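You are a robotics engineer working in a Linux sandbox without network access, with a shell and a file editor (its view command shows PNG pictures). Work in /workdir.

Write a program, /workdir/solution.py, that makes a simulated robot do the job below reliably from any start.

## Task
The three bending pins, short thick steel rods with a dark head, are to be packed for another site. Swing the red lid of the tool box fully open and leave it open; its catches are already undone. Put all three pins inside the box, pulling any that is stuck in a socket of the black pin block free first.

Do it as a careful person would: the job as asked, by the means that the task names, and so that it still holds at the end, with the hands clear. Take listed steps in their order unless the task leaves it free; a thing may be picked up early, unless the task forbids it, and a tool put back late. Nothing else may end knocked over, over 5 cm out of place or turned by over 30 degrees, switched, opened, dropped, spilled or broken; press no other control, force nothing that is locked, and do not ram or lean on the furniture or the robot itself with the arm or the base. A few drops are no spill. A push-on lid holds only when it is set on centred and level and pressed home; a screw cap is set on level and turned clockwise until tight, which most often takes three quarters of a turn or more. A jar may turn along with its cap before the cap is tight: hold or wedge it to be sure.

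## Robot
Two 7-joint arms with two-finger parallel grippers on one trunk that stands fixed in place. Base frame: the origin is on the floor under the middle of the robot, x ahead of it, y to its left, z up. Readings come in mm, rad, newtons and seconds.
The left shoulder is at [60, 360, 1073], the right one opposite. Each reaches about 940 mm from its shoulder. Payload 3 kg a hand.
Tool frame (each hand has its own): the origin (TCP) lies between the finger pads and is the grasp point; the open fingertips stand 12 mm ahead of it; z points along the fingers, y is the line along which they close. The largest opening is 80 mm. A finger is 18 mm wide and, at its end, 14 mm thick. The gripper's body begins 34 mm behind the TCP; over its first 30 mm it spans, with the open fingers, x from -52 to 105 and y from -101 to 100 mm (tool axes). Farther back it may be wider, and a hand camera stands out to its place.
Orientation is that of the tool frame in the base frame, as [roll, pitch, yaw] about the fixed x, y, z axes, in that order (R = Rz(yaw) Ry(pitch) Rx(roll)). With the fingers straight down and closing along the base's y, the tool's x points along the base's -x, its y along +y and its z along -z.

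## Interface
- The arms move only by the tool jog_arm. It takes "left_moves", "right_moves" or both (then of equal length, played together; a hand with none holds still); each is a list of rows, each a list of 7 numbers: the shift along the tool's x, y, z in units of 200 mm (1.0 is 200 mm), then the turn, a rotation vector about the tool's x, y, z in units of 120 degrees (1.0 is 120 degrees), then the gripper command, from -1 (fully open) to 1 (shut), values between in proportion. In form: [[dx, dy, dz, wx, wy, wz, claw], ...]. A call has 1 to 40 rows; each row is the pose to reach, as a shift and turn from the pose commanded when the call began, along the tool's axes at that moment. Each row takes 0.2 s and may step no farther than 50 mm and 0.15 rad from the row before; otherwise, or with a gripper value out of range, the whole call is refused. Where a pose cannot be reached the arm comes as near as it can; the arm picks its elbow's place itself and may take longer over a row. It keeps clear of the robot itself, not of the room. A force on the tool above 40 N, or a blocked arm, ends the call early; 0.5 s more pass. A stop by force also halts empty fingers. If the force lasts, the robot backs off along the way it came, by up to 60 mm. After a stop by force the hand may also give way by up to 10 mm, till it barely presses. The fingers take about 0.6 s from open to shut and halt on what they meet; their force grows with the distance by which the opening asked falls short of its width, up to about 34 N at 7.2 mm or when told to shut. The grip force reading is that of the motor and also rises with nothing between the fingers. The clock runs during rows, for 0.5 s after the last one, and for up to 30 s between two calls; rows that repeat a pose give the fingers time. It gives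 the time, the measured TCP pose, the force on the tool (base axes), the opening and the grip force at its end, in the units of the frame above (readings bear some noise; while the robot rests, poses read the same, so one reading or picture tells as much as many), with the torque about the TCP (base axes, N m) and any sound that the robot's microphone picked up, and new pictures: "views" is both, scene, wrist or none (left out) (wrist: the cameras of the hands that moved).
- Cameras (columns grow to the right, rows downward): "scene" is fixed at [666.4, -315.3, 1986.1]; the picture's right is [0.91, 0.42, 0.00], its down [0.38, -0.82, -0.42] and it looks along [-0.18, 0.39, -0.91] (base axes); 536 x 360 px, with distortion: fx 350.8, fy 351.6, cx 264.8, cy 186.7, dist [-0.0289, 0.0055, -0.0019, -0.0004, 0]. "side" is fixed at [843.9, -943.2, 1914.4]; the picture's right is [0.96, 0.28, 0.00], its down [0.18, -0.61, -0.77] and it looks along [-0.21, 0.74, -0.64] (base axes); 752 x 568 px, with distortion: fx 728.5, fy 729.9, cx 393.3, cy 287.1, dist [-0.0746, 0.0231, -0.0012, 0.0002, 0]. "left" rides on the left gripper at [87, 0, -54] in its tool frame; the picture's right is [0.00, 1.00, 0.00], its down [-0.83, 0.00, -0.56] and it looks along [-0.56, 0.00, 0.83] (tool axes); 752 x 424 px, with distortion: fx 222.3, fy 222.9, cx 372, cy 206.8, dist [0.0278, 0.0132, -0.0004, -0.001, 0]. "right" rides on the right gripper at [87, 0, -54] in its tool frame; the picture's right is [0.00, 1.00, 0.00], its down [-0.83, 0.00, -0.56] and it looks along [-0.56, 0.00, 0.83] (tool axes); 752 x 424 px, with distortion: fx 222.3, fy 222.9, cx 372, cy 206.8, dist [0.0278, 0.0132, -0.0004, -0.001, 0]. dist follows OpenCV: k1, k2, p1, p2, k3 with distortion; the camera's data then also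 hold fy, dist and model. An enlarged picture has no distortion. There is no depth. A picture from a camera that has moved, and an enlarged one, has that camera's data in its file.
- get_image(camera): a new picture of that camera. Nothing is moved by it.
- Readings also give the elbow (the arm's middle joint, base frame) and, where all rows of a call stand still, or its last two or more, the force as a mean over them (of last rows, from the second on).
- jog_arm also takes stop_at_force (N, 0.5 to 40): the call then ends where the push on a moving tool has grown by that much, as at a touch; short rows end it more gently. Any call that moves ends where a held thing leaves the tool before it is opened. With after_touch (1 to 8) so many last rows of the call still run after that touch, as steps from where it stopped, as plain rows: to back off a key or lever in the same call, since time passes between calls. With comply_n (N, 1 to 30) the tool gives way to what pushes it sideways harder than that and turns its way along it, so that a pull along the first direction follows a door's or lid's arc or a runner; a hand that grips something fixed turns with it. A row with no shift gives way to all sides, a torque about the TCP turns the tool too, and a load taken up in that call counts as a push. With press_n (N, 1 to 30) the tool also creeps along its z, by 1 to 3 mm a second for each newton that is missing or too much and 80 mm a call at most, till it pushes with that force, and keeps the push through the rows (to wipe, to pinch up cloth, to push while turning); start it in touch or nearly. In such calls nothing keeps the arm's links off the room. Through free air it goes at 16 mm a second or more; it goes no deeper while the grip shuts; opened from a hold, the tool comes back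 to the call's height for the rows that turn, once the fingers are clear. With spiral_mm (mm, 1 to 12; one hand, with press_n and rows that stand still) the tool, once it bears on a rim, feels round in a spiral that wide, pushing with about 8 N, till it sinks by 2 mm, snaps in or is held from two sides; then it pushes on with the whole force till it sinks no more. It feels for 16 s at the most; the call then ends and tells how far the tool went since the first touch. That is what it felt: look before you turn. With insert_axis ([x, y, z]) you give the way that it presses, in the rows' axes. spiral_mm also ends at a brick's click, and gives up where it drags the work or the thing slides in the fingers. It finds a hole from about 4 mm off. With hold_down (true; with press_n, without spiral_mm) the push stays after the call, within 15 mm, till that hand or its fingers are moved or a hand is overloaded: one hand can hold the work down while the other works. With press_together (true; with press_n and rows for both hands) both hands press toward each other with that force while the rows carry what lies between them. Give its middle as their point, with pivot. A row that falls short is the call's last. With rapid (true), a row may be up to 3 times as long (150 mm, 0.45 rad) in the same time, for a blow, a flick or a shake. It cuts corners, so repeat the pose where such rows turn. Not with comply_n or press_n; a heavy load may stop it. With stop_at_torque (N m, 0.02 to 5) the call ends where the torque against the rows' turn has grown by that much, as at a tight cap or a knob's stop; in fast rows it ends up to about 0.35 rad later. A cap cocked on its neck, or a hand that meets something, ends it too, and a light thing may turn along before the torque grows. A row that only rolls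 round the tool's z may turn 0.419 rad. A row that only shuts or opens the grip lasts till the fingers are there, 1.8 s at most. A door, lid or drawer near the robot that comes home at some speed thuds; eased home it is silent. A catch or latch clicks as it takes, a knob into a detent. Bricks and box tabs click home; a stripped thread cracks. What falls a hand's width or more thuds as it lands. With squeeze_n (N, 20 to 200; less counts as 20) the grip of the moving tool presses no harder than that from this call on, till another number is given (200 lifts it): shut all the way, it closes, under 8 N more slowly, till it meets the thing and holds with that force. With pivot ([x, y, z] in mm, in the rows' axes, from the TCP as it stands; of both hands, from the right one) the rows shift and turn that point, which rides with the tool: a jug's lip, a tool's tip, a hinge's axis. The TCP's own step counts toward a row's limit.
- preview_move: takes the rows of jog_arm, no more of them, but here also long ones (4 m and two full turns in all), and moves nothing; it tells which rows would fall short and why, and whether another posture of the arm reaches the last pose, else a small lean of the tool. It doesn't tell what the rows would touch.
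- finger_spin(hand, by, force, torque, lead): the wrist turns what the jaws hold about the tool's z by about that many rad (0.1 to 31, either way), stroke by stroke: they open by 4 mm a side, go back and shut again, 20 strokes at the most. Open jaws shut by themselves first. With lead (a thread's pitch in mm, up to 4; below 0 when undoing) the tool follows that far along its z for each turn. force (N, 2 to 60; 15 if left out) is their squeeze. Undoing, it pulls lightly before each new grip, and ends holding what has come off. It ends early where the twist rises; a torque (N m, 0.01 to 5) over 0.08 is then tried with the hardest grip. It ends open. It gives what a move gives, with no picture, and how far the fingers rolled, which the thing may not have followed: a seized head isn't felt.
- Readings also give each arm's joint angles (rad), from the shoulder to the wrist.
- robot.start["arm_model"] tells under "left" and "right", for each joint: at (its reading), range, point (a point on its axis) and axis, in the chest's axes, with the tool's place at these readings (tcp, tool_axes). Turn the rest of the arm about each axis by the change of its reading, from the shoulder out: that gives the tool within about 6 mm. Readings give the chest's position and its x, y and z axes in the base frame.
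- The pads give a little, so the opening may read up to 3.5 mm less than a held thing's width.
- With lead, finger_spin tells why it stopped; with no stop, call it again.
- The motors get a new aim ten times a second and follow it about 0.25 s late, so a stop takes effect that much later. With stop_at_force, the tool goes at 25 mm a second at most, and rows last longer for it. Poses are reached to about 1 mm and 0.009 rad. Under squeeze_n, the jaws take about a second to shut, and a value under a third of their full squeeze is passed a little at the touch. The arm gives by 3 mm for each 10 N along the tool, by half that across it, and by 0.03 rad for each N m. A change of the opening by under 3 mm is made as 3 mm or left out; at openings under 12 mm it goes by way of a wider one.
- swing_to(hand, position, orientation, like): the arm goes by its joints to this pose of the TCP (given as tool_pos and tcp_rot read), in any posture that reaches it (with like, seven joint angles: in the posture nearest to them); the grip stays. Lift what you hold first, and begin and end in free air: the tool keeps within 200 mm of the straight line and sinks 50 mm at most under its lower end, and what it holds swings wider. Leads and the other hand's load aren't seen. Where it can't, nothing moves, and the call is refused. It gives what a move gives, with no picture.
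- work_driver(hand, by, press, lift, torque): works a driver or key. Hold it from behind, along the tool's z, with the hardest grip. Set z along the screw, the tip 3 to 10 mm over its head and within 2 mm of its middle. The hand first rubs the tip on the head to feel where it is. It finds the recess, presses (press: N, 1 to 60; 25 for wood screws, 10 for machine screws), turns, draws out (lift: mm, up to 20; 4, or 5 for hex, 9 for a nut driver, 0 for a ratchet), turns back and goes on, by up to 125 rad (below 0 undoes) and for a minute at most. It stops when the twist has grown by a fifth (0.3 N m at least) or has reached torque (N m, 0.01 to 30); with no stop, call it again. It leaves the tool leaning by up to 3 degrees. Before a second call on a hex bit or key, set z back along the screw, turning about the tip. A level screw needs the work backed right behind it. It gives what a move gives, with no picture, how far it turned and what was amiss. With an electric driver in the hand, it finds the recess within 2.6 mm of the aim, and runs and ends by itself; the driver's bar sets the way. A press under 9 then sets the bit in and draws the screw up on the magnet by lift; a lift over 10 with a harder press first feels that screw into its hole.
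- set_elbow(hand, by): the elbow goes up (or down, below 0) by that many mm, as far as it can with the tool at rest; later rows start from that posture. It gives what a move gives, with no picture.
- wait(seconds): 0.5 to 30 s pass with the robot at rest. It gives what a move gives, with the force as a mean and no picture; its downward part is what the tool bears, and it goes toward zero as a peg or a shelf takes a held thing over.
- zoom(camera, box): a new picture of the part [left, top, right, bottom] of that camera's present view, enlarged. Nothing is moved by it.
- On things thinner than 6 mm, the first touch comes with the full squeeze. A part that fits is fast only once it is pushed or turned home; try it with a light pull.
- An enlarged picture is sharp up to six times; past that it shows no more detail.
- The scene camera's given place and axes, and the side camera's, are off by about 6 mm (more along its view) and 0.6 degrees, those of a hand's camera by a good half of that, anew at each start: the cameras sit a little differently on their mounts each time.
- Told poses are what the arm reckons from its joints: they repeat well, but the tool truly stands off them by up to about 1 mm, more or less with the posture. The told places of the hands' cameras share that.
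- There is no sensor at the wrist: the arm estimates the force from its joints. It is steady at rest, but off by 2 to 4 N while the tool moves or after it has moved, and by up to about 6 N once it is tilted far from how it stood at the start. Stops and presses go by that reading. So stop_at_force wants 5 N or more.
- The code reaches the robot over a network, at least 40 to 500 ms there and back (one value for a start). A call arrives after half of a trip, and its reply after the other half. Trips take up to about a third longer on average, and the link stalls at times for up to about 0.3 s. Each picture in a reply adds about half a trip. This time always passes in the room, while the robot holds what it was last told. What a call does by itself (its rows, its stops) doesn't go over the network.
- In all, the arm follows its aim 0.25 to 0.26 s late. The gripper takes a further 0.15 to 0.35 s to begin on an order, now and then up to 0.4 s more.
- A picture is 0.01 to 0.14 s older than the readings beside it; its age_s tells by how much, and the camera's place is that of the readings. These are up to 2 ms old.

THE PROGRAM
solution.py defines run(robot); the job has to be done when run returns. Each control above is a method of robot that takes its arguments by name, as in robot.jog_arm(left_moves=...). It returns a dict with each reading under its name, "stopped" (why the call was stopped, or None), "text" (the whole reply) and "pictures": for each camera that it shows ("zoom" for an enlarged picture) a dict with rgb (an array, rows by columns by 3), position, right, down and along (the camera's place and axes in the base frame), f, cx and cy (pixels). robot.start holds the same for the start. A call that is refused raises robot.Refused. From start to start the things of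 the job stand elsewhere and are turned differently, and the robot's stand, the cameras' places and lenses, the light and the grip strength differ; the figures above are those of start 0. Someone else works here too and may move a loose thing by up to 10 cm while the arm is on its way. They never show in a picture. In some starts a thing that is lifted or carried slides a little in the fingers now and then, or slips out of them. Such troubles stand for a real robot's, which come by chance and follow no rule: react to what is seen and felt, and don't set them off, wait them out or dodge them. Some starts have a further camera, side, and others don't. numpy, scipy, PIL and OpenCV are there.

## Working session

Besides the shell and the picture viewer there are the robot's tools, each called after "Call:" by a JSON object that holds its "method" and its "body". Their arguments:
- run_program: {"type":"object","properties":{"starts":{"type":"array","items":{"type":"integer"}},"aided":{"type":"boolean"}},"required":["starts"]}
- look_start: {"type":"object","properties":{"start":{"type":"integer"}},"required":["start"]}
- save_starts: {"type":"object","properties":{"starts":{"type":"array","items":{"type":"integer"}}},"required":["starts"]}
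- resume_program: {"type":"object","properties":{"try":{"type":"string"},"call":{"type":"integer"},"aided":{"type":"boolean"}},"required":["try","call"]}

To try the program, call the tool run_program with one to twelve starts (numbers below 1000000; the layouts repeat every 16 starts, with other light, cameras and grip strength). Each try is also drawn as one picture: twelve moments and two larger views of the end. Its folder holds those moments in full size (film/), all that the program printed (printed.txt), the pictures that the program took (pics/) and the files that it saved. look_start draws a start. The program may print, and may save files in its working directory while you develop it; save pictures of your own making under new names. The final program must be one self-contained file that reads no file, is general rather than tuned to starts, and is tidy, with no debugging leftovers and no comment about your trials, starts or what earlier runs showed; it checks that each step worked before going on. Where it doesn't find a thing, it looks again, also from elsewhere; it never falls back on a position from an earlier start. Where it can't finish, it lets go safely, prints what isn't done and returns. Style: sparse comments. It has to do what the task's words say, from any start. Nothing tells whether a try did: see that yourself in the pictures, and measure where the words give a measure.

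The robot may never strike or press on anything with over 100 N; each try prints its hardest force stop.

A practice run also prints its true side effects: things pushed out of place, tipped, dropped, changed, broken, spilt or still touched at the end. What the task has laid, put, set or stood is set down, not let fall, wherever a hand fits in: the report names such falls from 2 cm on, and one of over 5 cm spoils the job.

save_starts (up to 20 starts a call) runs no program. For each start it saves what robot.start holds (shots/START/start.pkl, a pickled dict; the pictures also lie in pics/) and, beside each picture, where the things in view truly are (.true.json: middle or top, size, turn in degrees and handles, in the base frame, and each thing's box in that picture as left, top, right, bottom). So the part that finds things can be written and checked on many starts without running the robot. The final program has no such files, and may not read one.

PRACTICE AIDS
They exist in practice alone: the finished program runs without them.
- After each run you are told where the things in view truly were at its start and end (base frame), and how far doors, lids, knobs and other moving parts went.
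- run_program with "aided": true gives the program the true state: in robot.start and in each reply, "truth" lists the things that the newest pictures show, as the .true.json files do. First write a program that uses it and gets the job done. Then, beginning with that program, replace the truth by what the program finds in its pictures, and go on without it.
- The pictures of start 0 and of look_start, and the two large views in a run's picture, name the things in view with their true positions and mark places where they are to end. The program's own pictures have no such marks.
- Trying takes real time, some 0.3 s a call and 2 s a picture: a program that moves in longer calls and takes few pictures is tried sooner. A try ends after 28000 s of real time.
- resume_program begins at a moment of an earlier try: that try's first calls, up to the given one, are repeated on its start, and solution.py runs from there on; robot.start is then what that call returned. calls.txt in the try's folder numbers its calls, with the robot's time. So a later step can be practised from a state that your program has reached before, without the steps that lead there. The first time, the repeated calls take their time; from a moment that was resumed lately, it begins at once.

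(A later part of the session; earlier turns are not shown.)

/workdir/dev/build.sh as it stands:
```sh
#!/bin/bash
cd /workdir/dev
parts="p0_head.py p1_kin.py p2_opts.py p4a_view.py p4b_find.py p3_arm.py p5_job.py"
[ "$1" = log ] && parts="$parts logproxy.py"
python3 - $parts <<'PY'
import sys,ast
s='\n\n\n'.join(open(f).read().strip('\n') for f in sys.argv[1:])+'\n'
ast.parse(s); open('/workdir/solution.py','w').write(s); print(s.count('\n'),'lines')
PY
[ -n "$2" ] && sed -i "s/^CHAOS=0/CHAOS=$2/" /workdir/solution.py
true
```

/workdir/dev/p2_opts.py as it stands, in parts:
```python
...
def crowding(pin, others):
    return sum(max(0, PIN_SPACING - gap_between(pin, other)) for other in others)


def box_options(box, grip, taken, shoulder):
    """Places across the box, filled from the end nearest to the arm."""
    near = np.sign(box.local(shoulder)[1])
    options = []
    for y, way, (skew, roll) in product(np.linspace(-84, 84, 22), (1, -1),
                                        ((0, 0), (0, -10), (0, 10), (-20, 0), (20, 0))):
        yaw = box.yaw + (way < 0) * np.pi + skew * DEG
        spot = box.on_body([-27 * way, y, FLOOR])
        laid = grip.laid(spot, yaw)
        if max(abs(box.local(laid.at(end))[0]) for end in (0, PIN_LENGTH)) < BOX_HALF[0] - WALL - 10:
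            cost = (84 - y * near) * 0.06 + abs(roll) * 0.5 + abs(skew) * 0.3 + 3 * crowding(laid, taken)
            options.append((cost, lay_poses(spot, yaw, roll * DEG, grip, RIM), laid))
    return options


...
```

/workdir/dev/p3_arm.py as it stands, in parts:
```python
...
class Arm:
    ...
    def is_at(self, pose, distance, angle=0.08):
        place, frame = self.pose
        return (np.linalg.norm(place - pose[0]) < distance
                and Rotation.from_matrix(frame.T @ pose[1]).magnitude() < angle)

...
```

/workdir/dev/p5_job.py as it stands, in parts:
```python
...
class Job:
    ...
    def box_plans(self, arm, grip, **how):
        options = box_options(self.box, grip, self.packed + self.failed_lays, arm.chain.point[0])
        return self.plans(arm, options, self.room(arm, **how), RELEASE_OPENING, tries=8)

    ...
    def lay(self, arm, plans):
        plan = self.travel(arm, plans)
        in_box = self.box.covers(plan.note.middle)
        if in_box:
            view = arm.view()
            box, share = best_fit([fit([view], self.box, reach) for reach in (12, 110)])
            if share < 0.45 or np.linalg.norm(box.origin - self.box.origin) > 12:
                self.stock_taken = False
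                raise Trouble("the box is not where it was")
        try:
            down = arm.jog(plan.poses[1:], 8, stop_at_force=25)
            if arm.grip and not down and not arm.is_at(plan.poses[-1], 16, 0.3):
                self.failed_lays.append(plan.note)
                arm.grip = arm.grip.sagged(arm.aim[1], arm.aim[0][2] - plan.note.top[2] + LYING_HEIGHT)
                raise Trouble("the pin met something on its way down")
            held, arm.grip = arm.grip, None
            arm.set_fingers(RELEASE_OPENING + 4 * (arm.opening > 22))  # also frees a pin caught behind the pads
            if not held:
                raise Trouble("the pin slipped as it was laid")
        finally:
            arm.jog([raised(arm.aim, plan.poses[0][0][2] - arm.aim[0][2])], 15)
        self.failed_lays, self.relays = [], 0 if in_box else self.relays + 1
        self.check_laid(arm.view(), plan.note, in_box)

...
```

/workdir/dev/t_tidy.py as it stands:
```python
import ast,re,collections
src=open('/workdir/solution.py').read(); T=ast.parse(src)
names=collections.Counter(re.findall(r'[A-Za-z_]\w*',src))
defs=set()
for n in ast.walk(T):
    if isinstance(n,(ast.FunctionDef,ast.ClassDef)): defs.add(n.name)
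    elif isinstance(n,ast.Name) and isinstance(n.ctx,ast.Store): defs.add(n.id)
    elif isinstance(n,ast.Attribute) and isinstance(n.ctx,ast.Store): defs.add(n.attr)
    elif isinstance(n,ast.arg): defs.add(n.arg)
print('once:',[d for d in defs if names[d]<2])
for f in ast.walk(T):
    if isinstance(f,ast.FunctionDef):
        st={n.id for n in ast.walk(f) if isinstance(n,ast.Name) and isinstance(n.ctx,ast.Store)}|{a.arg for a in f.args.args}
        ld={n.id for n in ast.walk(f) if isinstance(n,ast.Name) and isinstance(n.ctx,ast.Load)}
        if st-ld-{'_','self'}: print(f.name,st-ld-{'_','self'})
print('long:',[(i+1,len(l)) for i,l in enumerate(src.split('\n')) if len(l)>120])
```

```bash
cd /workdir/dev && python3 - <<'E'
s=open('p2_opts.py').read()
s=s.replace("def box_options(box, grip, taken, shoulder):","def box_options(box, grip, taken, tried, shoulder):")
old="""            cost = (84 - y * near) * 0.06 + abs(roll) * 0.5 + abs(skew) * 0.3 + 3 * crowding(laid, taken)
"""
new="""            cost = ((84 - y * near) * 0.06 + abs(roll) * 0.5 + abs(skew) * 0.3
                    + 3 * crowding(laid, taken) + 0.5 * crowding(laid, tried))
"""
assert old in s
open('p2_opts.py','w').write(s.replace(old,new))
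s=open('p5_job.py').read()
s=s.replace("box_options(self.box, grip, self.packed + self.failed_lays, arm.chain.point[0])","box_options(self.box, grip, self.packed, self.failed_lays, arm.chain.point[0])")
s=s.replace("not arm.is_at(plan.poses[-1], 16, 0.3)","not arm.is_at(plan.poses[-1], 20, 0.3)")
open('p5_job.py','w').write(s)
E
grep -n "box_options" *.py | grep -v final_; ./build.sh final && python3 t_tidy.py; ./build.sh log
```

```text
p2_opts.py:160:def box_options(box, grip, taken, tried, shoulder):
p5_job.py:314:        options = box_options(self.box, grip, self.packed, self.failed_lays, arm.chain.point[0])
1723 lines
once: ['run']
long: []
1760 lines
```

Call:
{"method": "run_program", "body": {"starts": [208,211,213,219,222,224,230,234,243,1054,1057,1133], "aided": true}}

```text
start 208: the program ran to its end; ended at 404 s after 163 calls; force stops 0; side effects: none; picture: runs/046_start208/film.png
truly, at the start (base frame, mm): tool box lid middle [643.0, 109.0, 1067.0], turned to -0.0 degrees (shut 0.0, open 105.0); bending pin middle [798.0, -130.0, 965.0], turned 0.0 degrees; tool box middle [643.0, 110.0, 963.0], turned 0.0 degrees; bending pin middle [798.0, -30.0, 965.0], turned 0.0 degrees; bending pin middle [620.0, -217.0, 910.0], turned 0.0 degrees; left tool box catch middle [532.0, -23.0, 986.0], turned to 90.0 degrees (shut 0.0, open 90.0)
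truly, at the end (base frame, mm): tool box lid middle [639.0, 289.0, 1118.0], turned to 105.0 degrees (shut 0.0, open 105.0); bending pin middle [616.0, 132.0, 914.0], turned -179.0 degrees; tool box middle [641.0, 112.0, 963.0], turned 1.0 degrees; bending pin middle [655.0, 130.0, 915.0], turned -1.0 degrees; bending pin middle [566.0, 118.0, 914.0], turned 2.0 degrees
truly, parts that move: tool box lid turns from 0 (shut) to 105 (open) degrees: -0 at the start, -0 to 105 on the way, 105 at the end; left tool box catch turns from 0 (shut) to 90 (open) degrees: 90 at the start, 90 to 90 on the way, 90 at the end; right tool box catch turns from 0 (shut) to 90 (open) degrees: 90 at the start, 90 to 90 on the way, 90 at the end; vice jaw slides from 0 (shut) to 80 (open) mm: -0 at the start, -0 to -0 on the way, -0 at the end; anti-spatter spray bottle trigger turns from 0 (shut) to 20 (open) degrees: -0 at the start, -0 to -0 on the way, -0 at the end
Trouble: the pin slipped out of the fingers
Trouble: the pin slipped out of the fingers
Done: the lid is open and the pins are in the box

start 211: the program ran to its end; ended at 337 s after 153 calls; force stops 0; side effects: none; picture: runs/046_start211/film.png
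truly, at the start (base frame, mm): tool box lid middle [559.0, 191.0, 1067.0], turned to -0.0 degrees (shut 0.0, open 105.0); bending pin middle [748.0, -180.0, 965.0], turned 0.0 degrees; tool box middle [559.0, 190.0, 963.0], turned 171.0 degrees; bending pin middle [748.0, -80.0, 965.0], turned 0.0 degrees; bending pin middle [570.0, -267.0, 910.0], turned 0.0 degrees; right tool box catch middle [470.0, 338.0, 986.0], turned to 90.0 degrees (shut 0.0, open 90.0)
truly, at the end (base frame, mm): tool box lid middle [530.0, 14.0, 1118.0], turned to 105.0 degrees (shut 0.0, open 105.0); bending pin middle [543.0, 217.0, 915.0], turned 172.0 degrees; tool box middle [558.0, 189.0, 963.0], turned 171.0 degrees; bending pin middle [598.0, 206.0, 914.0], turned -10.0 degrees; bending pin middle [488.0, 220.0, 914.0], turned 171.0 degrees; vice jaw middle [408.0, 510.0, 970.0], slid to -0.0 (shut 0.0, open 80.0); vice screw bar middle [333.0, 510.0, 946.0], turned to -0.0 degrees (shut 0.0, open 200.0)
truly, parts that move: tool box lid turns from 0 (shut) to 105 (open) degrees: -0 at the start, -0 to 105 on the way, 105 at the end; right tool box catch turns from 0 (shut) to 90 (open) degrees: 90 at the start, 90 to 90 on the way, 90 at the end; left tool box catch turns from 0 (shut) to 90 (open) degrees: 90 at the start, 90 to 90 on the way, 90 at the end; vice jaw slides from 0 (shut) to 80 (open) mm: -0 at the start, -0 to -0 on the way, -0 at the end; vice screw bar turns from 0 (shut) to 200 (open) degrees: -0 at the start, -0 to -0 on the way, -0 at the end; anti-spatter spray bottle trigger turns from 0 (shut) to 20 (open) degrees: -0 at the start, -0 to -0 on the way, -0 at the end
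Trouble: the pin slipped as it was laid
Done: the lid is open and the pins are in the box

start 213: the program ran to its end; ended at 560 s after 247 calls; force stops 0; side effects: none; picture: runs/046_start213/film.png
truly, at the start (base frame, mm): tool box lid middle [560.0, 232.0, 1067.0], turned to -0.0 degrees (shut 0.0, open 105.0); bending pin middle [748.0, -230.0, 965.0], turned 0.0 degrees; tool box middle [559.0, 234.0, 963.0], turned 15.0 degrees; bending pin middle [748.0, -130.0, 965.0], turned 0.0 degrees; bending pin middle [570.0, -317.0, 910.0], turned 0.0 degrees
truly, at the end (base frame, mm): tool box lid middle [514.0, 405.0, 1118.0], turned to 105.0 degrees (shut 0.0, open 105.0); bending pin middle [471.0, 209.0, 915.0], turned -144.0 degrees; tool box middle [559.0, 233.0, 963.0], turned 15.0 degrees; bending pin middle [690.0, 28.0, 957.0], turned 5.0 degrees; bending pin middle [528.0, 210.0, 915.0], turned -146.0 degrees; vice jaw middle [408.0, 460.0, 970.0], slid to -0.0 (shut 0.0, open 80.0); vice screw bar middle [333.0, 460.0, 946.0], turned to -0.0 degrees (shut 0.0, open 200.0)
truly, parts that move: tool box lid turns from 0 (shut) to 105 (open) degrees: -0 at the start, -0 to 105 on the way, 105 at the end; left tool box catch turns from 0 (shut) to 90 (open) degrees: 90 at the start, 90 to 90 on the way, 90 at the end; right tool box catch turns from 0 (shut) to 90 (open) degrees: 90 at the start, 90 to 90 on the way, 90 at the end; vice jaw slides from 0 (shut) to 80 (open) mm: -0 at the start, -0 to -0 on the way, -0 at the end; vice screw bar turns from 0 (shut) to 200 (open) degrees: -0 at the start, -0 to -0 on the way, -0 at the end; anti-spatter spray bottle trigger turns from 0 (shut) to 20 (open) degrees: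 -0 at the start, -0 to -0 on the way, -0 at the end
Trouble: the pin slipped out of the fingers
Trouble: the pin slipped out of the fingers
Trouble: the pin met something on its way down
Trouble: the pin met something on its way down
Trouble: the pin met something on its way down
Not done: only 2 of the 3 pins are in the box

start 219: the program ran to its end; ended at 216 s after 96 calls; force stops 0; side effects: none; picture: runs/046_start219/film.png
truly, at the start (base frame, mm): tool box lid middle [508.0, 107.0, 1067.0], turned to -0.0 degrees (shut 0.0, open 105.0); bending pin middle [748.0, -230.0, 965.0], turned 0.0 degrees; tool box middle [509.0, 107.0, 963.0], turned -88.0 degrees; bending pin middle [748.0, -130.0, 965.0], turned 0.0 degrees; bending pin middle [570.0, -317.0, 910.0], turned 0.0 degrees; left tool box catch middle [374.0, 215.0, 986.0], turned to 90.0 degrees (shut 0.0, open 90.0)
truly, at the end (base frame, mm): tool box lid middle [687.0, 113.0, 1118.0], turned to 105.0 degrees (shut 0.0, open 105.0); bending pin middle [515.0, 77.0, 915.0], turned 92.0 degrees; tool box middle [510.0, 108.0, 963.0], turned -88.0 degrees; bending pin middle [514.0, 124.0, 915.0], turned 92.0 degrees; bending pin middle [494.0, 31.0, 915.0], turned 91.0 degrees; vice jaw middle [408.0, 460.0, 970.0], slid to -0.0 (shut 0.0, open 80.0); vice screw bar middle [333.0, 460.0, 946.0], turned to -0.0 degrees (shut 0.0, open 200.0)
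truly, parts that move: tool box lid turns from 0 (shut) to 105 (open) degrees: -0 at the start, -0 to 105 on the way, 105 at the end; left tool box catch turns from 0 (shut) to 90 (open) degrees: 90 at the start, 90 to 90 on the way, 90 at the end; right tool box catch turns from 0 (shut) to 90 (open) degrees: 90 at the start, 90 to 90 on the way, 90 at the end; vice jaw slides from 0 (shut) to 80 (open) mm: -0 at the start, -0 to -0 on the way, -0 at the end; vice screw bar turns from 0 (shut) to 200 (open) degrees: -0 at the start, -0 to -0 on the way, -0 at the end; left workbench drawer slides from 0 (shut) to 415 (open) mm: 0 at the start, 0 to 0 on the way, 0 at the end; anti-spatter spray bottle trigger turns from 0 (shut) to 20 (open) degrees: -0 at the start, -0 to -0 on the way, -0 at the end
Done: the lid is open and the pins are in the box

start 222: the program ran to its end; ended at 267 s after 103 calls; force stops 0; side effects: none; picture: runs/046_start222/film.png
truly, at the start (base frame, mm): tool box lid middle [572.0, 317.0, 1067.0], turned to -0.0 degrees (shut 0.0, open 105.0); bending pin middle [748.0, -180.0, 965.0], turned 0.0 degrees; tool box middle [572.0, 316.0, 963.0], turned -177.0 degrees; bending pin middle [748.0, -80.0, 965.0], turned 0.0 degrees; bending pin middle [570.0, -267.0, 910.0], turned 0.0 degrees; right tool box catch middle [453.0, 441.0, 986.0], turned to 90.0 degrees (shut 0.0, open 90.0)
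truly, at the end (base frame, mm): tool box lid middle [581.0, 138.0, 1118.0], turned to 105.0 degrees (shut 0.0, open 105.0); bending pin middle [544.0, 308.0, 915.0], turned -178.0 degrees; tool box middle [571.0, 315.0, 963.0], turned -177.0 degrees; bending pin middle [496.0, 302.0, 915.0], turned -178.0 degrees; bending pin middle [598.0, 337.0, 914.0], turned -177.0 degrees; right tool box catch middle [452.0, 441.0, 986.0], turned to 90.0 degrees (shut 0.0, open 90.0); vice jaw middle [408.0, 510.0, 970.0], slid to -0.0 (shut 0.0, open 80.0); vice screw bar middle [333.0, 510.0, 946.0], turned to -0.0 degrees (shut 0.0, open 200.0)
truly, parts that move: tool box lid turns from 0 (shut) to 105 (open) degrees: -0 at the start, -0 to 105 on the way, 105 at the end; right tool box catch turns from 0 (shut) to 90 (open) degrees: 90 at the start, 90 to 90 on the way, 90 at the end; left tool box catch turns from 0 (shut) to 90 (open) degrees: 90 at the start, 90 to 90 on the way, 90 at the end; vice jaw slides from 0 (shut) to 80 (open) mm: -0 at the start, -0 to -0 on the way, -0 at the end; anti-spatter spray bottle trigger turns from 0 (shut) to 20 (open) degrees: -0 at the start, -0 to -0 on the way, -0 at the end; vice screw bar turns from 0 (shut) to 200 (open) degrees: -0 at the start, -0 to -0 on the way, -0 at the end
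Done: the lid is open and the pins are in the box

start 224: the program ran to its end; ended at 294 s after 128 calls; force stops 0; side effects: none; picture: runs/046_start224/film.png
truly, at the start (base frame, mm): tool box lid middle [643.0, 109.0, 1067.0], turned to -0.0 degrees (shut 0.0, open 105.0); bending pin middle [798.0, -130.0, 965.0], turned 0.0 degrees; tool box middle [643.0, 110.0, 963.0], turned 0.0 degrees; bending pin middle [798.0, -30.0, 965.0], turned 0.0 degrees; bending pin middle [620.0, -217.0, 910.0], turned 0.0 degrees
truly, at the end (base frame, mm): tool box lid middle [641.0, 289.0, 1118.0], turned to 105.0 degrees (shut 0.0, open 105.0); bending pin middle [611.0, 113.0, 915.0], turned -179.0 degrees; tool box middle [642.0, 112.0, 963.0], turned 0.0 degrees; bending pin middle [669.0, 133.0, 915.0], turned -178.0 degrees; bending pin middle [567.0, 131.0, 914.0], turned 0.0 degrees
truly, parts that move: tool box lid turns from 0 (shut) to 105 (open) degrees: -0 at the start, -0 to 105 on the way, 105 at the end; left tool box catch turns from 0 (shut) to 90 (open) degrees: 90 at the start, 90 to 90 on the way, 90 at the end; right tool box catch turns from 0 (shut) to 90 (open) degrees: 90 at the start, 90 to 90 on the way, 90 at the end; vice jaw slides from 0 (shut) to 80 (open) mm: -0 at the start, -0 to -0 on the way, -0 at the end; left workbench drawer slides from 0 (shut) to 415 (open) mm: 0 at the start, 0 to 0 on the way, 0 at the end; anti-spatter spray bottle trigger turns from 0 (shut) to 20 (open) degrees: -0 at the start, -0 to -0 on the way, -0 at the end
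Trouble: the pin slipped out of the fingers
Done: the lid is open and the pins are in the box

start 230: the program ran to its end; ended at 662 s after 295 calls; force stops 0; side effects: pin on the floor; picture: runs/046_start230/film.png
truly, at the start (base frame, mm): tool box lid middle [560.0, 180.0, 1067.0], turned to -0.0 degrees (shut 0.0, open 105.0); bending pin middle [748.0, -230.0, 965.0], turned 0.0 degrees; tool box middle [560.0, 179.0, 963.0], turned 157.0 degrees; bending pin middle [748.0, -130.0, 965.0], turned 0.0 degrees; bending pin middle [570.0, -317.0, 910.0], turned 0.0 degrees
truly, at the end (base frame, mm): tool box lid middle [490.0, 16.0, 1118.0], turned to 105.0 degrees (shut 0.0, open 105.0); bending pin middle [498.0, 232.0, 915.0], turned -20.0 degrees; tool box middle [559.0, 180.0, 963.0], turned 157.0 degrees; bending pin middle [-60.0, -192.0, 56.0], turned 103.0 degrees; bending pin middle [426.0, -590.0, 11.0], turned 10.0 degrees; vice jaw middle [408.0, 460.0, 970.0], slid to -0.0 (shut 0.0, open 80.0); vice screw bar middle [333.0, 460.0, 946.0], turned to -0.0 degrees (shut 0.0, open 200.0)
truly, parts that move: tool box lid turns from 0 (shut) to 105 (open) degrees: -0 at the start, -0 to 105 on the way, 105 at the end; right tool box catch turns from 0 (shut) to 90 (open) degrees: 90 at the start, 90 to 90 on the way, 90 at the end; left tool box catch turns from 0 (shut) to 90 (open) degrees: 90 at the start, 90 to 90 on the way, 90 at the end; vice jaw slides from 0 (shut) to 80 (open) mm: -0 at the start, -0 to -0 on the way, -0 at the end; anti-spatter spray bottle trigger turns from 0 (shut) to 20 (open) degrees: -0 at the start, -0 to -0 on the way, -0 at the end; vice screw bar turns from 0 (shut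) to 200 (open) degrees: -0 at the start, -0 to -0 on the way, -0 at the end
Trouble: the pin is not where it was
Trouble: the pin slipped out of the fingers
Trouble: the pin slipped out of the fingers
Not done: only 1 of the 3 pins are in the box

start 234: the program ran to its end; ended at 227 s after 100 calls; force stops 0; side effects: none; picture: runs/046_start234/film.png
truly, at the start (base frame, mm): tool box lid middle [577.0, 237.0, 1067.0], turned to -0.0 degrees (shut 0.0, open 105.0); bending pin middle [748.0, -180.0, 965.0], turned 0.0 degrees; tool box middle [577.0, 236.0, 963.0], turned -156.0 degrees; bending pin middle [748.0, -80.0, 965.0], turned 0.0 degrees; bending pin middle [570.0, -267.0, 910.0], turned 0.0 degrees; right tool box catch middle [421.0, 310.0, 986.0], turned to 90.0 degrees (shut 0.0, open 90.0)
truly, at the end (base frame, mm): tool box lid middle [651.0, 75.0, 1118.0], turned to 105.0 degrees (shut 0.0, open 105.0); bending pin middle [520.0, 205.0, 915.0], turned 46.0 degrees; tool box middle [578.0, 237.0, 963.0], turned -156.0 degrees; bending pin middle [644.0, 265.0, 915.0], turned -174.0 degrees; bending pin middle [593.0, 216.0, 914.0], turned 24.0 degrees; vice jaw middle [408.0, 510.0, 970.0], slid to -0.0 (shut 0.0, open 80.0); vice screw bar middle [333.0, 510.0, 946.0], turned to -0.0 degrees (shut 0.0, open 200.0); right tool box catch middle [422.0, 311.0, 986.0], turned to 90.0 degrees (shut 0.0, open 90.0)
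truly, parts that move: tool box lid turns from 0 (shut) to 105 (open) degrees: -0 at the start, -0 to 105 on the way, 105 at the end; right tool box catch turns from 0 (shut) to 90 (open) degrees: 90 at the start, 90 to 90 on the way, 90 at the end; left tool box catch turns from 0 (shut) to 90 (open) degrees: 90 at the start, 90 to 90 on the way, 90 at the end; vice jaw slides from 0 (shut) to 80 (open) mm: -0 at the start, -0 to -0 on the way, -0 at the end; anti-spatter spray bottle trigger turns from 0 (shut) to 20 (open) degrees: -0 at the start, -0 to -0 on the way, -0 at the end; vice screw bar turns from 0 (shut) to 200 (open) degrees: -0 at the start, -0 to -0 on the way, -0 at the end
Done: the lid is open and the pins are in the box

start 243: the program ran to its end; ended at 736 s after 308 calls; force stops 0; side effects: none; picture: runs/046_start243/film.png
truly, at the start (base frame, mm): tool box lid middle [559.0, 191.0, 1067.0], turned to -0.0 degrees (shut 0.0, open 105.0); bending pin middle [748.0, -180.0, 965.0], turned 0.0 degrees; tool box middle [559.0, 190.0, 963.0], turned 171.0 degrees; bending pin middle [748.0, -80.0, 965.0], turned 0.0 degrees; bending pin middle [570.0, -267.0, 910.0], turned 0.0 degrees
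truly, at the end (base frame, mm): tool box lid middle [530.0, 14.0, 1118.0], turned to 105.0 degrees (shut 0.0, open 105.0); bending pin middle [535.0, 216.0, 915.0], turned 171.0 degrees; tool box middle [558.0, 190.0, 963.0], turned 171.0 degrees; bending pin middle [582.0, 212.0, 914.0], turned -9.0 degrees; bending pin middle [489.0, 224.0, 915.0], turned 171.0 degrees; vice jaw middle [408.0, 510.0, 970.0], slid to -0.0 (shut 0.0, open 80.0); vice screw bar middle [333.0, 510.0, 946.0], turned to -0.0 degrees (shut 0.0, open 200.0)
truly, parts that move: tool box lid turns from 0 (shut) to 105 (open) degrees: -0 at the start, -0 to 105 on the way, 105 at the end; right tool box catch turns from 0 (shut) to 90 (open) degrees: 90 at the start, 90 to 90 on the way, 90 at the end; left tool box catch turns from 0 (shut) to 90 (open) degrees: 90 at the start, 90 to 90 on the way, 90 at the end; vice jaw slides from 0 (shut) to 80 (open) mm: -0 at the start, -0 to -0 on the way, -0 at the end; vice screw bar turns from 0 (shut) to 200 (open) degrees: -0 at the start, -0 to -0 on the way, -0 at the end; anti-spatter spray bottle trigger turns from 0 (shut) to 20 (open) degrees: -0 at the start, -0 to -0 on the way, -0 at the end; right workbench drawer slides from 0 (shut) to 415 (open) mm: 0 at the start, 0 to 0 on the way, 0 at the end; left workbench drawer slides from 0 (shut) to 415 (open) mm: 0 at the start, 0 to 0 on the way, 0 at the end
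Trouble: the pin slipped out of the fingers
Trouble: the pin slipped out of the fingers
Trouble: the pin is not where it was
Trouble: the pin is not where it was
Done: the lid is open and the pins are in the box

start 1054: the program ran to its end; ended at 239 s after 102 calls; force stops 0; side effects: none; picture: runs/046_start1054/film.png
truly, at the start (base frame, mm): tool box lid middle [572.0, 317.0, 1067.0], turned to -0.0 degrees (shut 0.0, open 105.0); bending pin middle [748.0, -180.0, 965.0], turned 0.0 degrees; tool box middle [572.0, 316.0, 963.0], turned -177.0 degrees; bending pin middle [748.0, -80.0, 965.0], turned 0.0 degrees; bending pin middle [570.0, -267.0, 910.0], turned 0.0 degrees; right tool box catch middle [453.0, 441.0, 986.0], turned to 90.0 degrees (shut 0.0, open 90.0)
truly, at the end (base frame, mm): tool box lid middle [580.0, 138.0, 1118.0], turned to 105.0 degrees (shut 0.0, open 105.0); bending pin middle [599.0, 312.0, 915.0], turned -179.0 degrees; tool box middle [571.0, 315.0, 963.0], turned -177.0 degrees; bending pin middle [552.0, 309.0, 915.0], turned -179.0 degrees; bending pin middle [492.0, 330.0, 915.0], turned -177.0 degrees; right tool box catch middle [452.0, 441.0, 986.0], turned to 90.0 degrees (shut 0.0, open 90.0); vice jaw middle [408.0, 510.0, 970.0], slid to -0.0 (shut 0.0, open 80.0); vice screw bar middle [333.0, 510.0, 946.0], turned to -0.0 degrees (shut 0.0, open 200.0)
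truly, parts that move: tool box lid turns from 0 (shut) to 105 (open) degrees: -0 at the start, -0 to 105 on the way, 105 at the end; right tool box catch turns from 0 (shut) to 90 (open) degrees: 90 at the start, 90 to 90 on the way, 90 at the end; vice jaw slides from 0 (shut) to 80 (open) mm: -0 at the start, -0 to -0 on the way, -0 at the end; left tool box catch turns from 0 (shut) to 90 (open) degrees: 90 at the start, 90 to 90 on the way, 90 at the end; anti-spatter spray bottle trigger turns from 0 (shut) to 20 (open) degrees: -0 at the start, -0 to -0 on the way, -0 at the end; vice screw bar turns from 0 (shut) to 200 (open) degrees: -0 at the start, -0 to -0 on the way, -0 at the end
Done: the lid is open and the pins are in the box

start 1057: the program ran to its end; ended at 413 s after 179 calls; force stops 0; side effects: none; picture: runs/046_start1057/film.png
truly, at the start (base frame, mm): tool box lid middle [472.0, 111.0, 1067.0], turned to -0.0 degrees (shut 0.0, open 105.0); bending pin middle [698.0, -180.0, 965.0], turned 0.0 degrees; tool box middle [473.0, 111.0, 963.0], turned -91.0 degrees; bending pin middle [698.0, -80.0, 965.0], turned 0.0 degrees; bending pin middle [520.0, -267.0, 910.0], turned 0.0 degrees; left tool box catch middle [344.0, 226.0, 986.0], turned to 90.0 degrees (shut 0.0, open 90.0)
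truly, at the end (base frame, mm): tool box lid middle [651.0, 107.0, 1118.0], turned to 105.0 degrees (shut 0.0, open 105.0); bending pin middle [478.0, 85.0, 915.0], turned 89.0 degrees; tool box middle [474.0, 111.0, 963.0], turned -91.0 degrees; bending pin middle [481.0, 185.0, 915.0], turned -73.0 degrees; bending pin middle [457.0, 36.0, 915.0], turned 89.0 degrees; vice jaw middle [358.0, 510.0, 970.0], slid to -0.0 (shut 0.0, open 80.0); vice screw bar middle [283.0, 510.0, 946.0], turned to -0.0 degrees (shut 0.0, open 200.0)
truly, parts that move: tool box lid turns from 0 (shut) to 105 (open) degrees: -0 at the start, -0 to 105 on the way, 105 at the end; left tool box catch turns from 0 (shut) to 90 (open) degrees: 90 at the start, 90 to 90 on the way, 90 at the end; right tool box catch turns from 0 (shut) to 90 (open) degrees: 90 at the start, 90 to 90 on the way, 90 at the end; vice jaw slides from 0 (shut) to 80 (open) mm: -0 at the start, -0 to -0 on the way, -0 at the end; vice screw bar turns from 0 (shut) to 200 (open) degrees: -0 at the start, -0 to -0 on the way, -0 at the end; parts scale tare button slides from 0 (shut) to 2 (open) mm: -0 at the start, -0 to -0 on the way, -0 at the end; anti-spatter spray bottle trigger turns from 0 (shut) to 20 (open) degrees: -0 at the start, -0 to -0 on the way, -0 at the end
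Trouble: the pin slipped as it was laid
Trouble: the pin slipped out of the fingers
Trouble: the pin slipped out of the fingers
Done: the lid is open and the pins are in the box

start 1133: the program ran to its end; ended at 299 s after 124 calls; force stops 0; side effects: none; picture: runs/046_start1133/film.png
truly, at the start (base frame, mm): tool box lid middle [621.0, 146.0, 1067.0], turned to -0.0 degrees (shut 0.0, open 105.0); bending pin middle [798.0, -180.0, 965.0], turned 0.0 degrees; tool box middle [621.0, 145.0, 963.0], turned -177.0 degrees; bending pin middle [798.0, -80.0, 965.0], turned 0.0 degrees; bending pin middle [620.0, -267.0, 910.0], turned 0.0 degrees; right tool box catch middle [503.0, 271.0, 986.0], turned to 90.0 degrees (shut 0.0, open 90.0)
truly, at the end (base frame, mm): tool box lid middle [627.0, -34.0, 1118.0], turned to 105.0 degrees (shut 0.0, open 105.0); bending pin middle [533.0, 132.0, 915.0], turned 5.0 degrees; tool box middle [619.0, 144.0, 963.0], turned -178.0 degrees; bending pin middle [650.0, 160.0, 915.0], turned 2.0 degrees; bending pin middle [589.0, 158.0, 915.0], turned 2.0 degrees; vice screw bar middle [383.0, 510.0, 946.0], turned to -0.0 degrees (shut 0.0, open 200.0)
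truly, parts that move: tool box lid turns from 0 (shut) to 105 (open) degrees: -0 at the start, -0 to 105 on the way, 105 at the end; right tool box catch turns from 0 (shut) to 90 (open) degrees: 90 at the start, 90 to 90 on the way, 90 at the end; left tool box catch turns from 0 (shut) to 90 (open) degrees: 90 at the start, 90 to 90 on the way, 90 at the end; vice jaw slides from 0 (shut) to 80 (open) mm: -0 at the start, -0 to -0 on the way, -0 at the end; vice screw bar turns from 0 (shut) to 200 (open) degrees: -0 at the start, -0 to -0 on the way, -0 at the end; anti-spatter spray bottle trigger turns from 0 (shut) to 20 (open) degrees: -0 at the start, -0 to -0 on the way, -0 at the end
Done: the lid is open and the pins are in the box
```

```bash
cd /workdir/dev; python3 events.py '046_start213' '046_start230' '046_start243' '046_start1057' '046_start211' | cut -c1-150
```

```text
046_start213 cpu 136 max 11
   3 l take_stock [(570, -317, 910), (748, -230, 965), (748, -130, 965)]
   46 r lay [(467, 214, 1112), (570, -317, 910), (748, -130, 965)]
   50 r lay [(471, 209, 915), (570, -317, 910), (748, -130, 965)]
   62 r lay/travel LOST [ 731.  -61. 1050.] -> [ 660.   60. 1101.] [-2.  2.  1.] stopped (right hand): the held thing left the tool; the commanded pos
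   69 l take_stock [(471, 209, 915), (570, -317, 910), (690, 28, 957)]
   121 r fetch_pin/pick/pull_free LOST [ 570. -326.  914.] -> [ 570. -326.  940.] [-1.  0. -0.] stopped in row 6 (right hand): the held thing left the
   191 l lay [(471, 209, 915), (557, 189, 1090), (690, 28, 957)]
   192 l lay  [ 545.  206. 1119.] -> [545. 206. 988.] [ 1.  3. -4.] stopped in row 20 (left hand): the force on the tool changed by as muc
   195 l lay [(471, 209, 915), (607, 230, 1118), (690, 28, 957)]
   196 l lay  [ 605.  238. 1148.] -> [610. 225. 989.] [ 1.  2. -2.] stopped in row 24 (left hand): the force on the tool changed by as muc
   199 l lay [(471, 209, 915), (629, 273, 1131), (690, 28, 957)]
   200 l lay  [ 629.  273. 1157.] -> [640. 234. 986.] [ 1.  3. -3.] stopped in row 29 (left hand): the force on the tool changed by as muc
   203 l lay [(471, 209, 915), (504, 238, 1131), (690, 28, 957)]
   207 l lay [(471, 209, 915), (528, 210, 915), (690, 28, 957)]
046_start230 cpu 178 max 12
   4 l take_stock [(570, -317, 910), (748, -230, 965), (748, -130, 965)]
   48 r find_pins [(536, -254, 911), (748, -230, 965), (748, -130, 965)]
   72 l lay/travel LOST [ 536. -184. 1161.] -> [ 554. -127. 1219.] [ 0.  3. -0.] stopped (left hand): the held thing left the tool; the commanded pose
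   72 l lay/travel ['heard: thud, thud']
   73 l take_stock/find_box/look_at_box/look/travel ['heard: thud']
   78 l take_stock [(426, -590, 11), (748, -230, 965), (748, -130, 965)]
   137 r lay [(426, -590, 11), (549, -179, 911), (748, -130, 965)]
   192 l lay [(426, -590, 11), (498, 232, 1099), (748, -130, 965)]
   196 l lay [(426, -590, 11), (498, 232, 915), (748, -130, 965)]
   243 r lay/travel LOST [ 580. -184. 1056.] -> [ 535. -180. 1057.] [-0.  0. -1.] stopped (right hand): the held thing left the tool; the commanded po
   243 r lay/travel ['heard: thud']
   244 r take_stock/find_box/look_at_box/look/park/travel ['heard: thud']
   248 l take_stock [(-60, -192, 56), (426, -590, 11), (498, 232, 915)]
046_start243 cpu 128 max 8
   5 l take_stock [(570, -267, 910), (748, -180, 965), (748, -80, 965)]
   51 l lay [(487, 224, 1093), (748, -180, 965), (748, -80, 965)]
   55 l lay [(489, 224, 915), (748, -180, 965), (748, -80, 965)]
   73 r lay [(489, 224, 915), (580, -178, 911), (748, -80, 965)]
   88 l lay/travel LOST [ 588. -179.  966.] -> [ 560. -195. 1005.] [-3.  1. -1.] stopped (left hand): the held thing left the tool; the commanded pose
   88 l lay/travel ['heard: thud']
   94 l take_stock [(489, 224, 915), (545, -185, 911), (748, -80, 965)]
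   120 l lay/travel LOST [ 514. -190. 1046.] -> [ 522. -170. 1104.] [-1.  2.  1.] stopped (left hand): the held thing left the tool; the commanded pos
   120 l lay/travel dq 0.6
   120 l lay/travel ['heard: thud']
   126 l take_stock [(411, -95, 910), (489, 224, 915), (748, -80, 965)]
   234 r lay [(489, 224, 915), (583, -179, 910), (748, -80, 965)]
   254 l lay [(489, 224, 915), (535, 217, 1097), (748, -80, 965)]
   258 l lay [(489, 224, 915), (535, 216, 915), (748, -80, 965)]
   278 r lay [(489, 224, 915), (535, 216, 915), (581, -177, 911)]
   297 l lay [(489, 224, 915), (535, 216, 915), (583, 213, 1097)]
   301 l lay [(489, 224, 915), (535, 216, 915), (582, 212, 914)]
046_start1057 cpu 66 max 12
   4 l take_stock [(520, -267, 910), (698, -180, 965), (698, -80, 965)]
   23 r lay LOST [ 617. -283. 1056.] -> [ 617. -283.  990.] [-1.  0. -1.] stopped in row 10 (right hand): the held thing left the tool; the comm
   30 l take_stock [(520, -267, 910), (593, -349, 911), (698, -180, 965)]
   74 r lay [(457, 35, 1099), (593, -349, 911), (698, -180, 965)]
   78 r lay [(457, 35, 914), (593, -349, 911), (698, -180, 965)]
   94 r lay [(457, 35, 914), (484, 82, 1112), (593, -349, 911)]
   98 r lay [(457, 35, 914), (478, 84, 915), (593, -349, 911)]
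   108 r fetch_pin/pick/pull_free LOST [ 586. -330.  919.] -> [ 586. -331.  955.] [ 0. -1.  0.] stopped in row 8 (right hand): the held thing left the
   115 l take_stock [(457, 35, 914), (478, 84, 915), (609, -331, 911)]
   132 r fetch_pin/pick/pull_free LOST [ 605. -325.  919.] -> [ 605. -326.  964.] [-0. -0.  1.] stopped in row 10 (right hand): the held thing left th
   139 l take_stock [(457, 35, 914), (478, 84, 915), (612, -317, 911)]
   170 l lay [(457, 36, 915), (478, 85, 915), (491, 188, 1086)]
   174 l lay [(457, 36, 915), (478, 85, 915), (481, 185, 915)]
046_start211 cpu 44 max 7
   5 l take_stock [(570, -267, 910), (748, -180, 965), (748, -80, 965)]
   50 l lay [(485, 221, 1088), (748, -180, 965), (748, -80, 965)]
   51 l lay LOST [ 486.  226. 1102.] -> [487. 224. 936.] [-2. -1.  9.] stopped in row 25 (left hand): the force on the tool changed by as muc
   58 l take_stock [(488, 220, 914), (748, -180, 965), (748, -80, 965)]
   77 r lay [(488, 220, 914), (580, -179, 911), (748, -80, 965)]
   98 l lay [(488, 220, 914), (542, 213, 1100), (748, -80, 965)]
   102 l lay [(488, 220, 914), (543, 217, 915), (748, -80, 965)]
   122 r lay [(488, 220, 914), (543, 217, 915), (576, -180, 911)]
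   142 l lay [(488, 220, 914), (543, 217, 915), (597, 207, 1098)]
   146 l lay [(488, 220, 914), (543, 217, 915), (598, 206, 914)]
```

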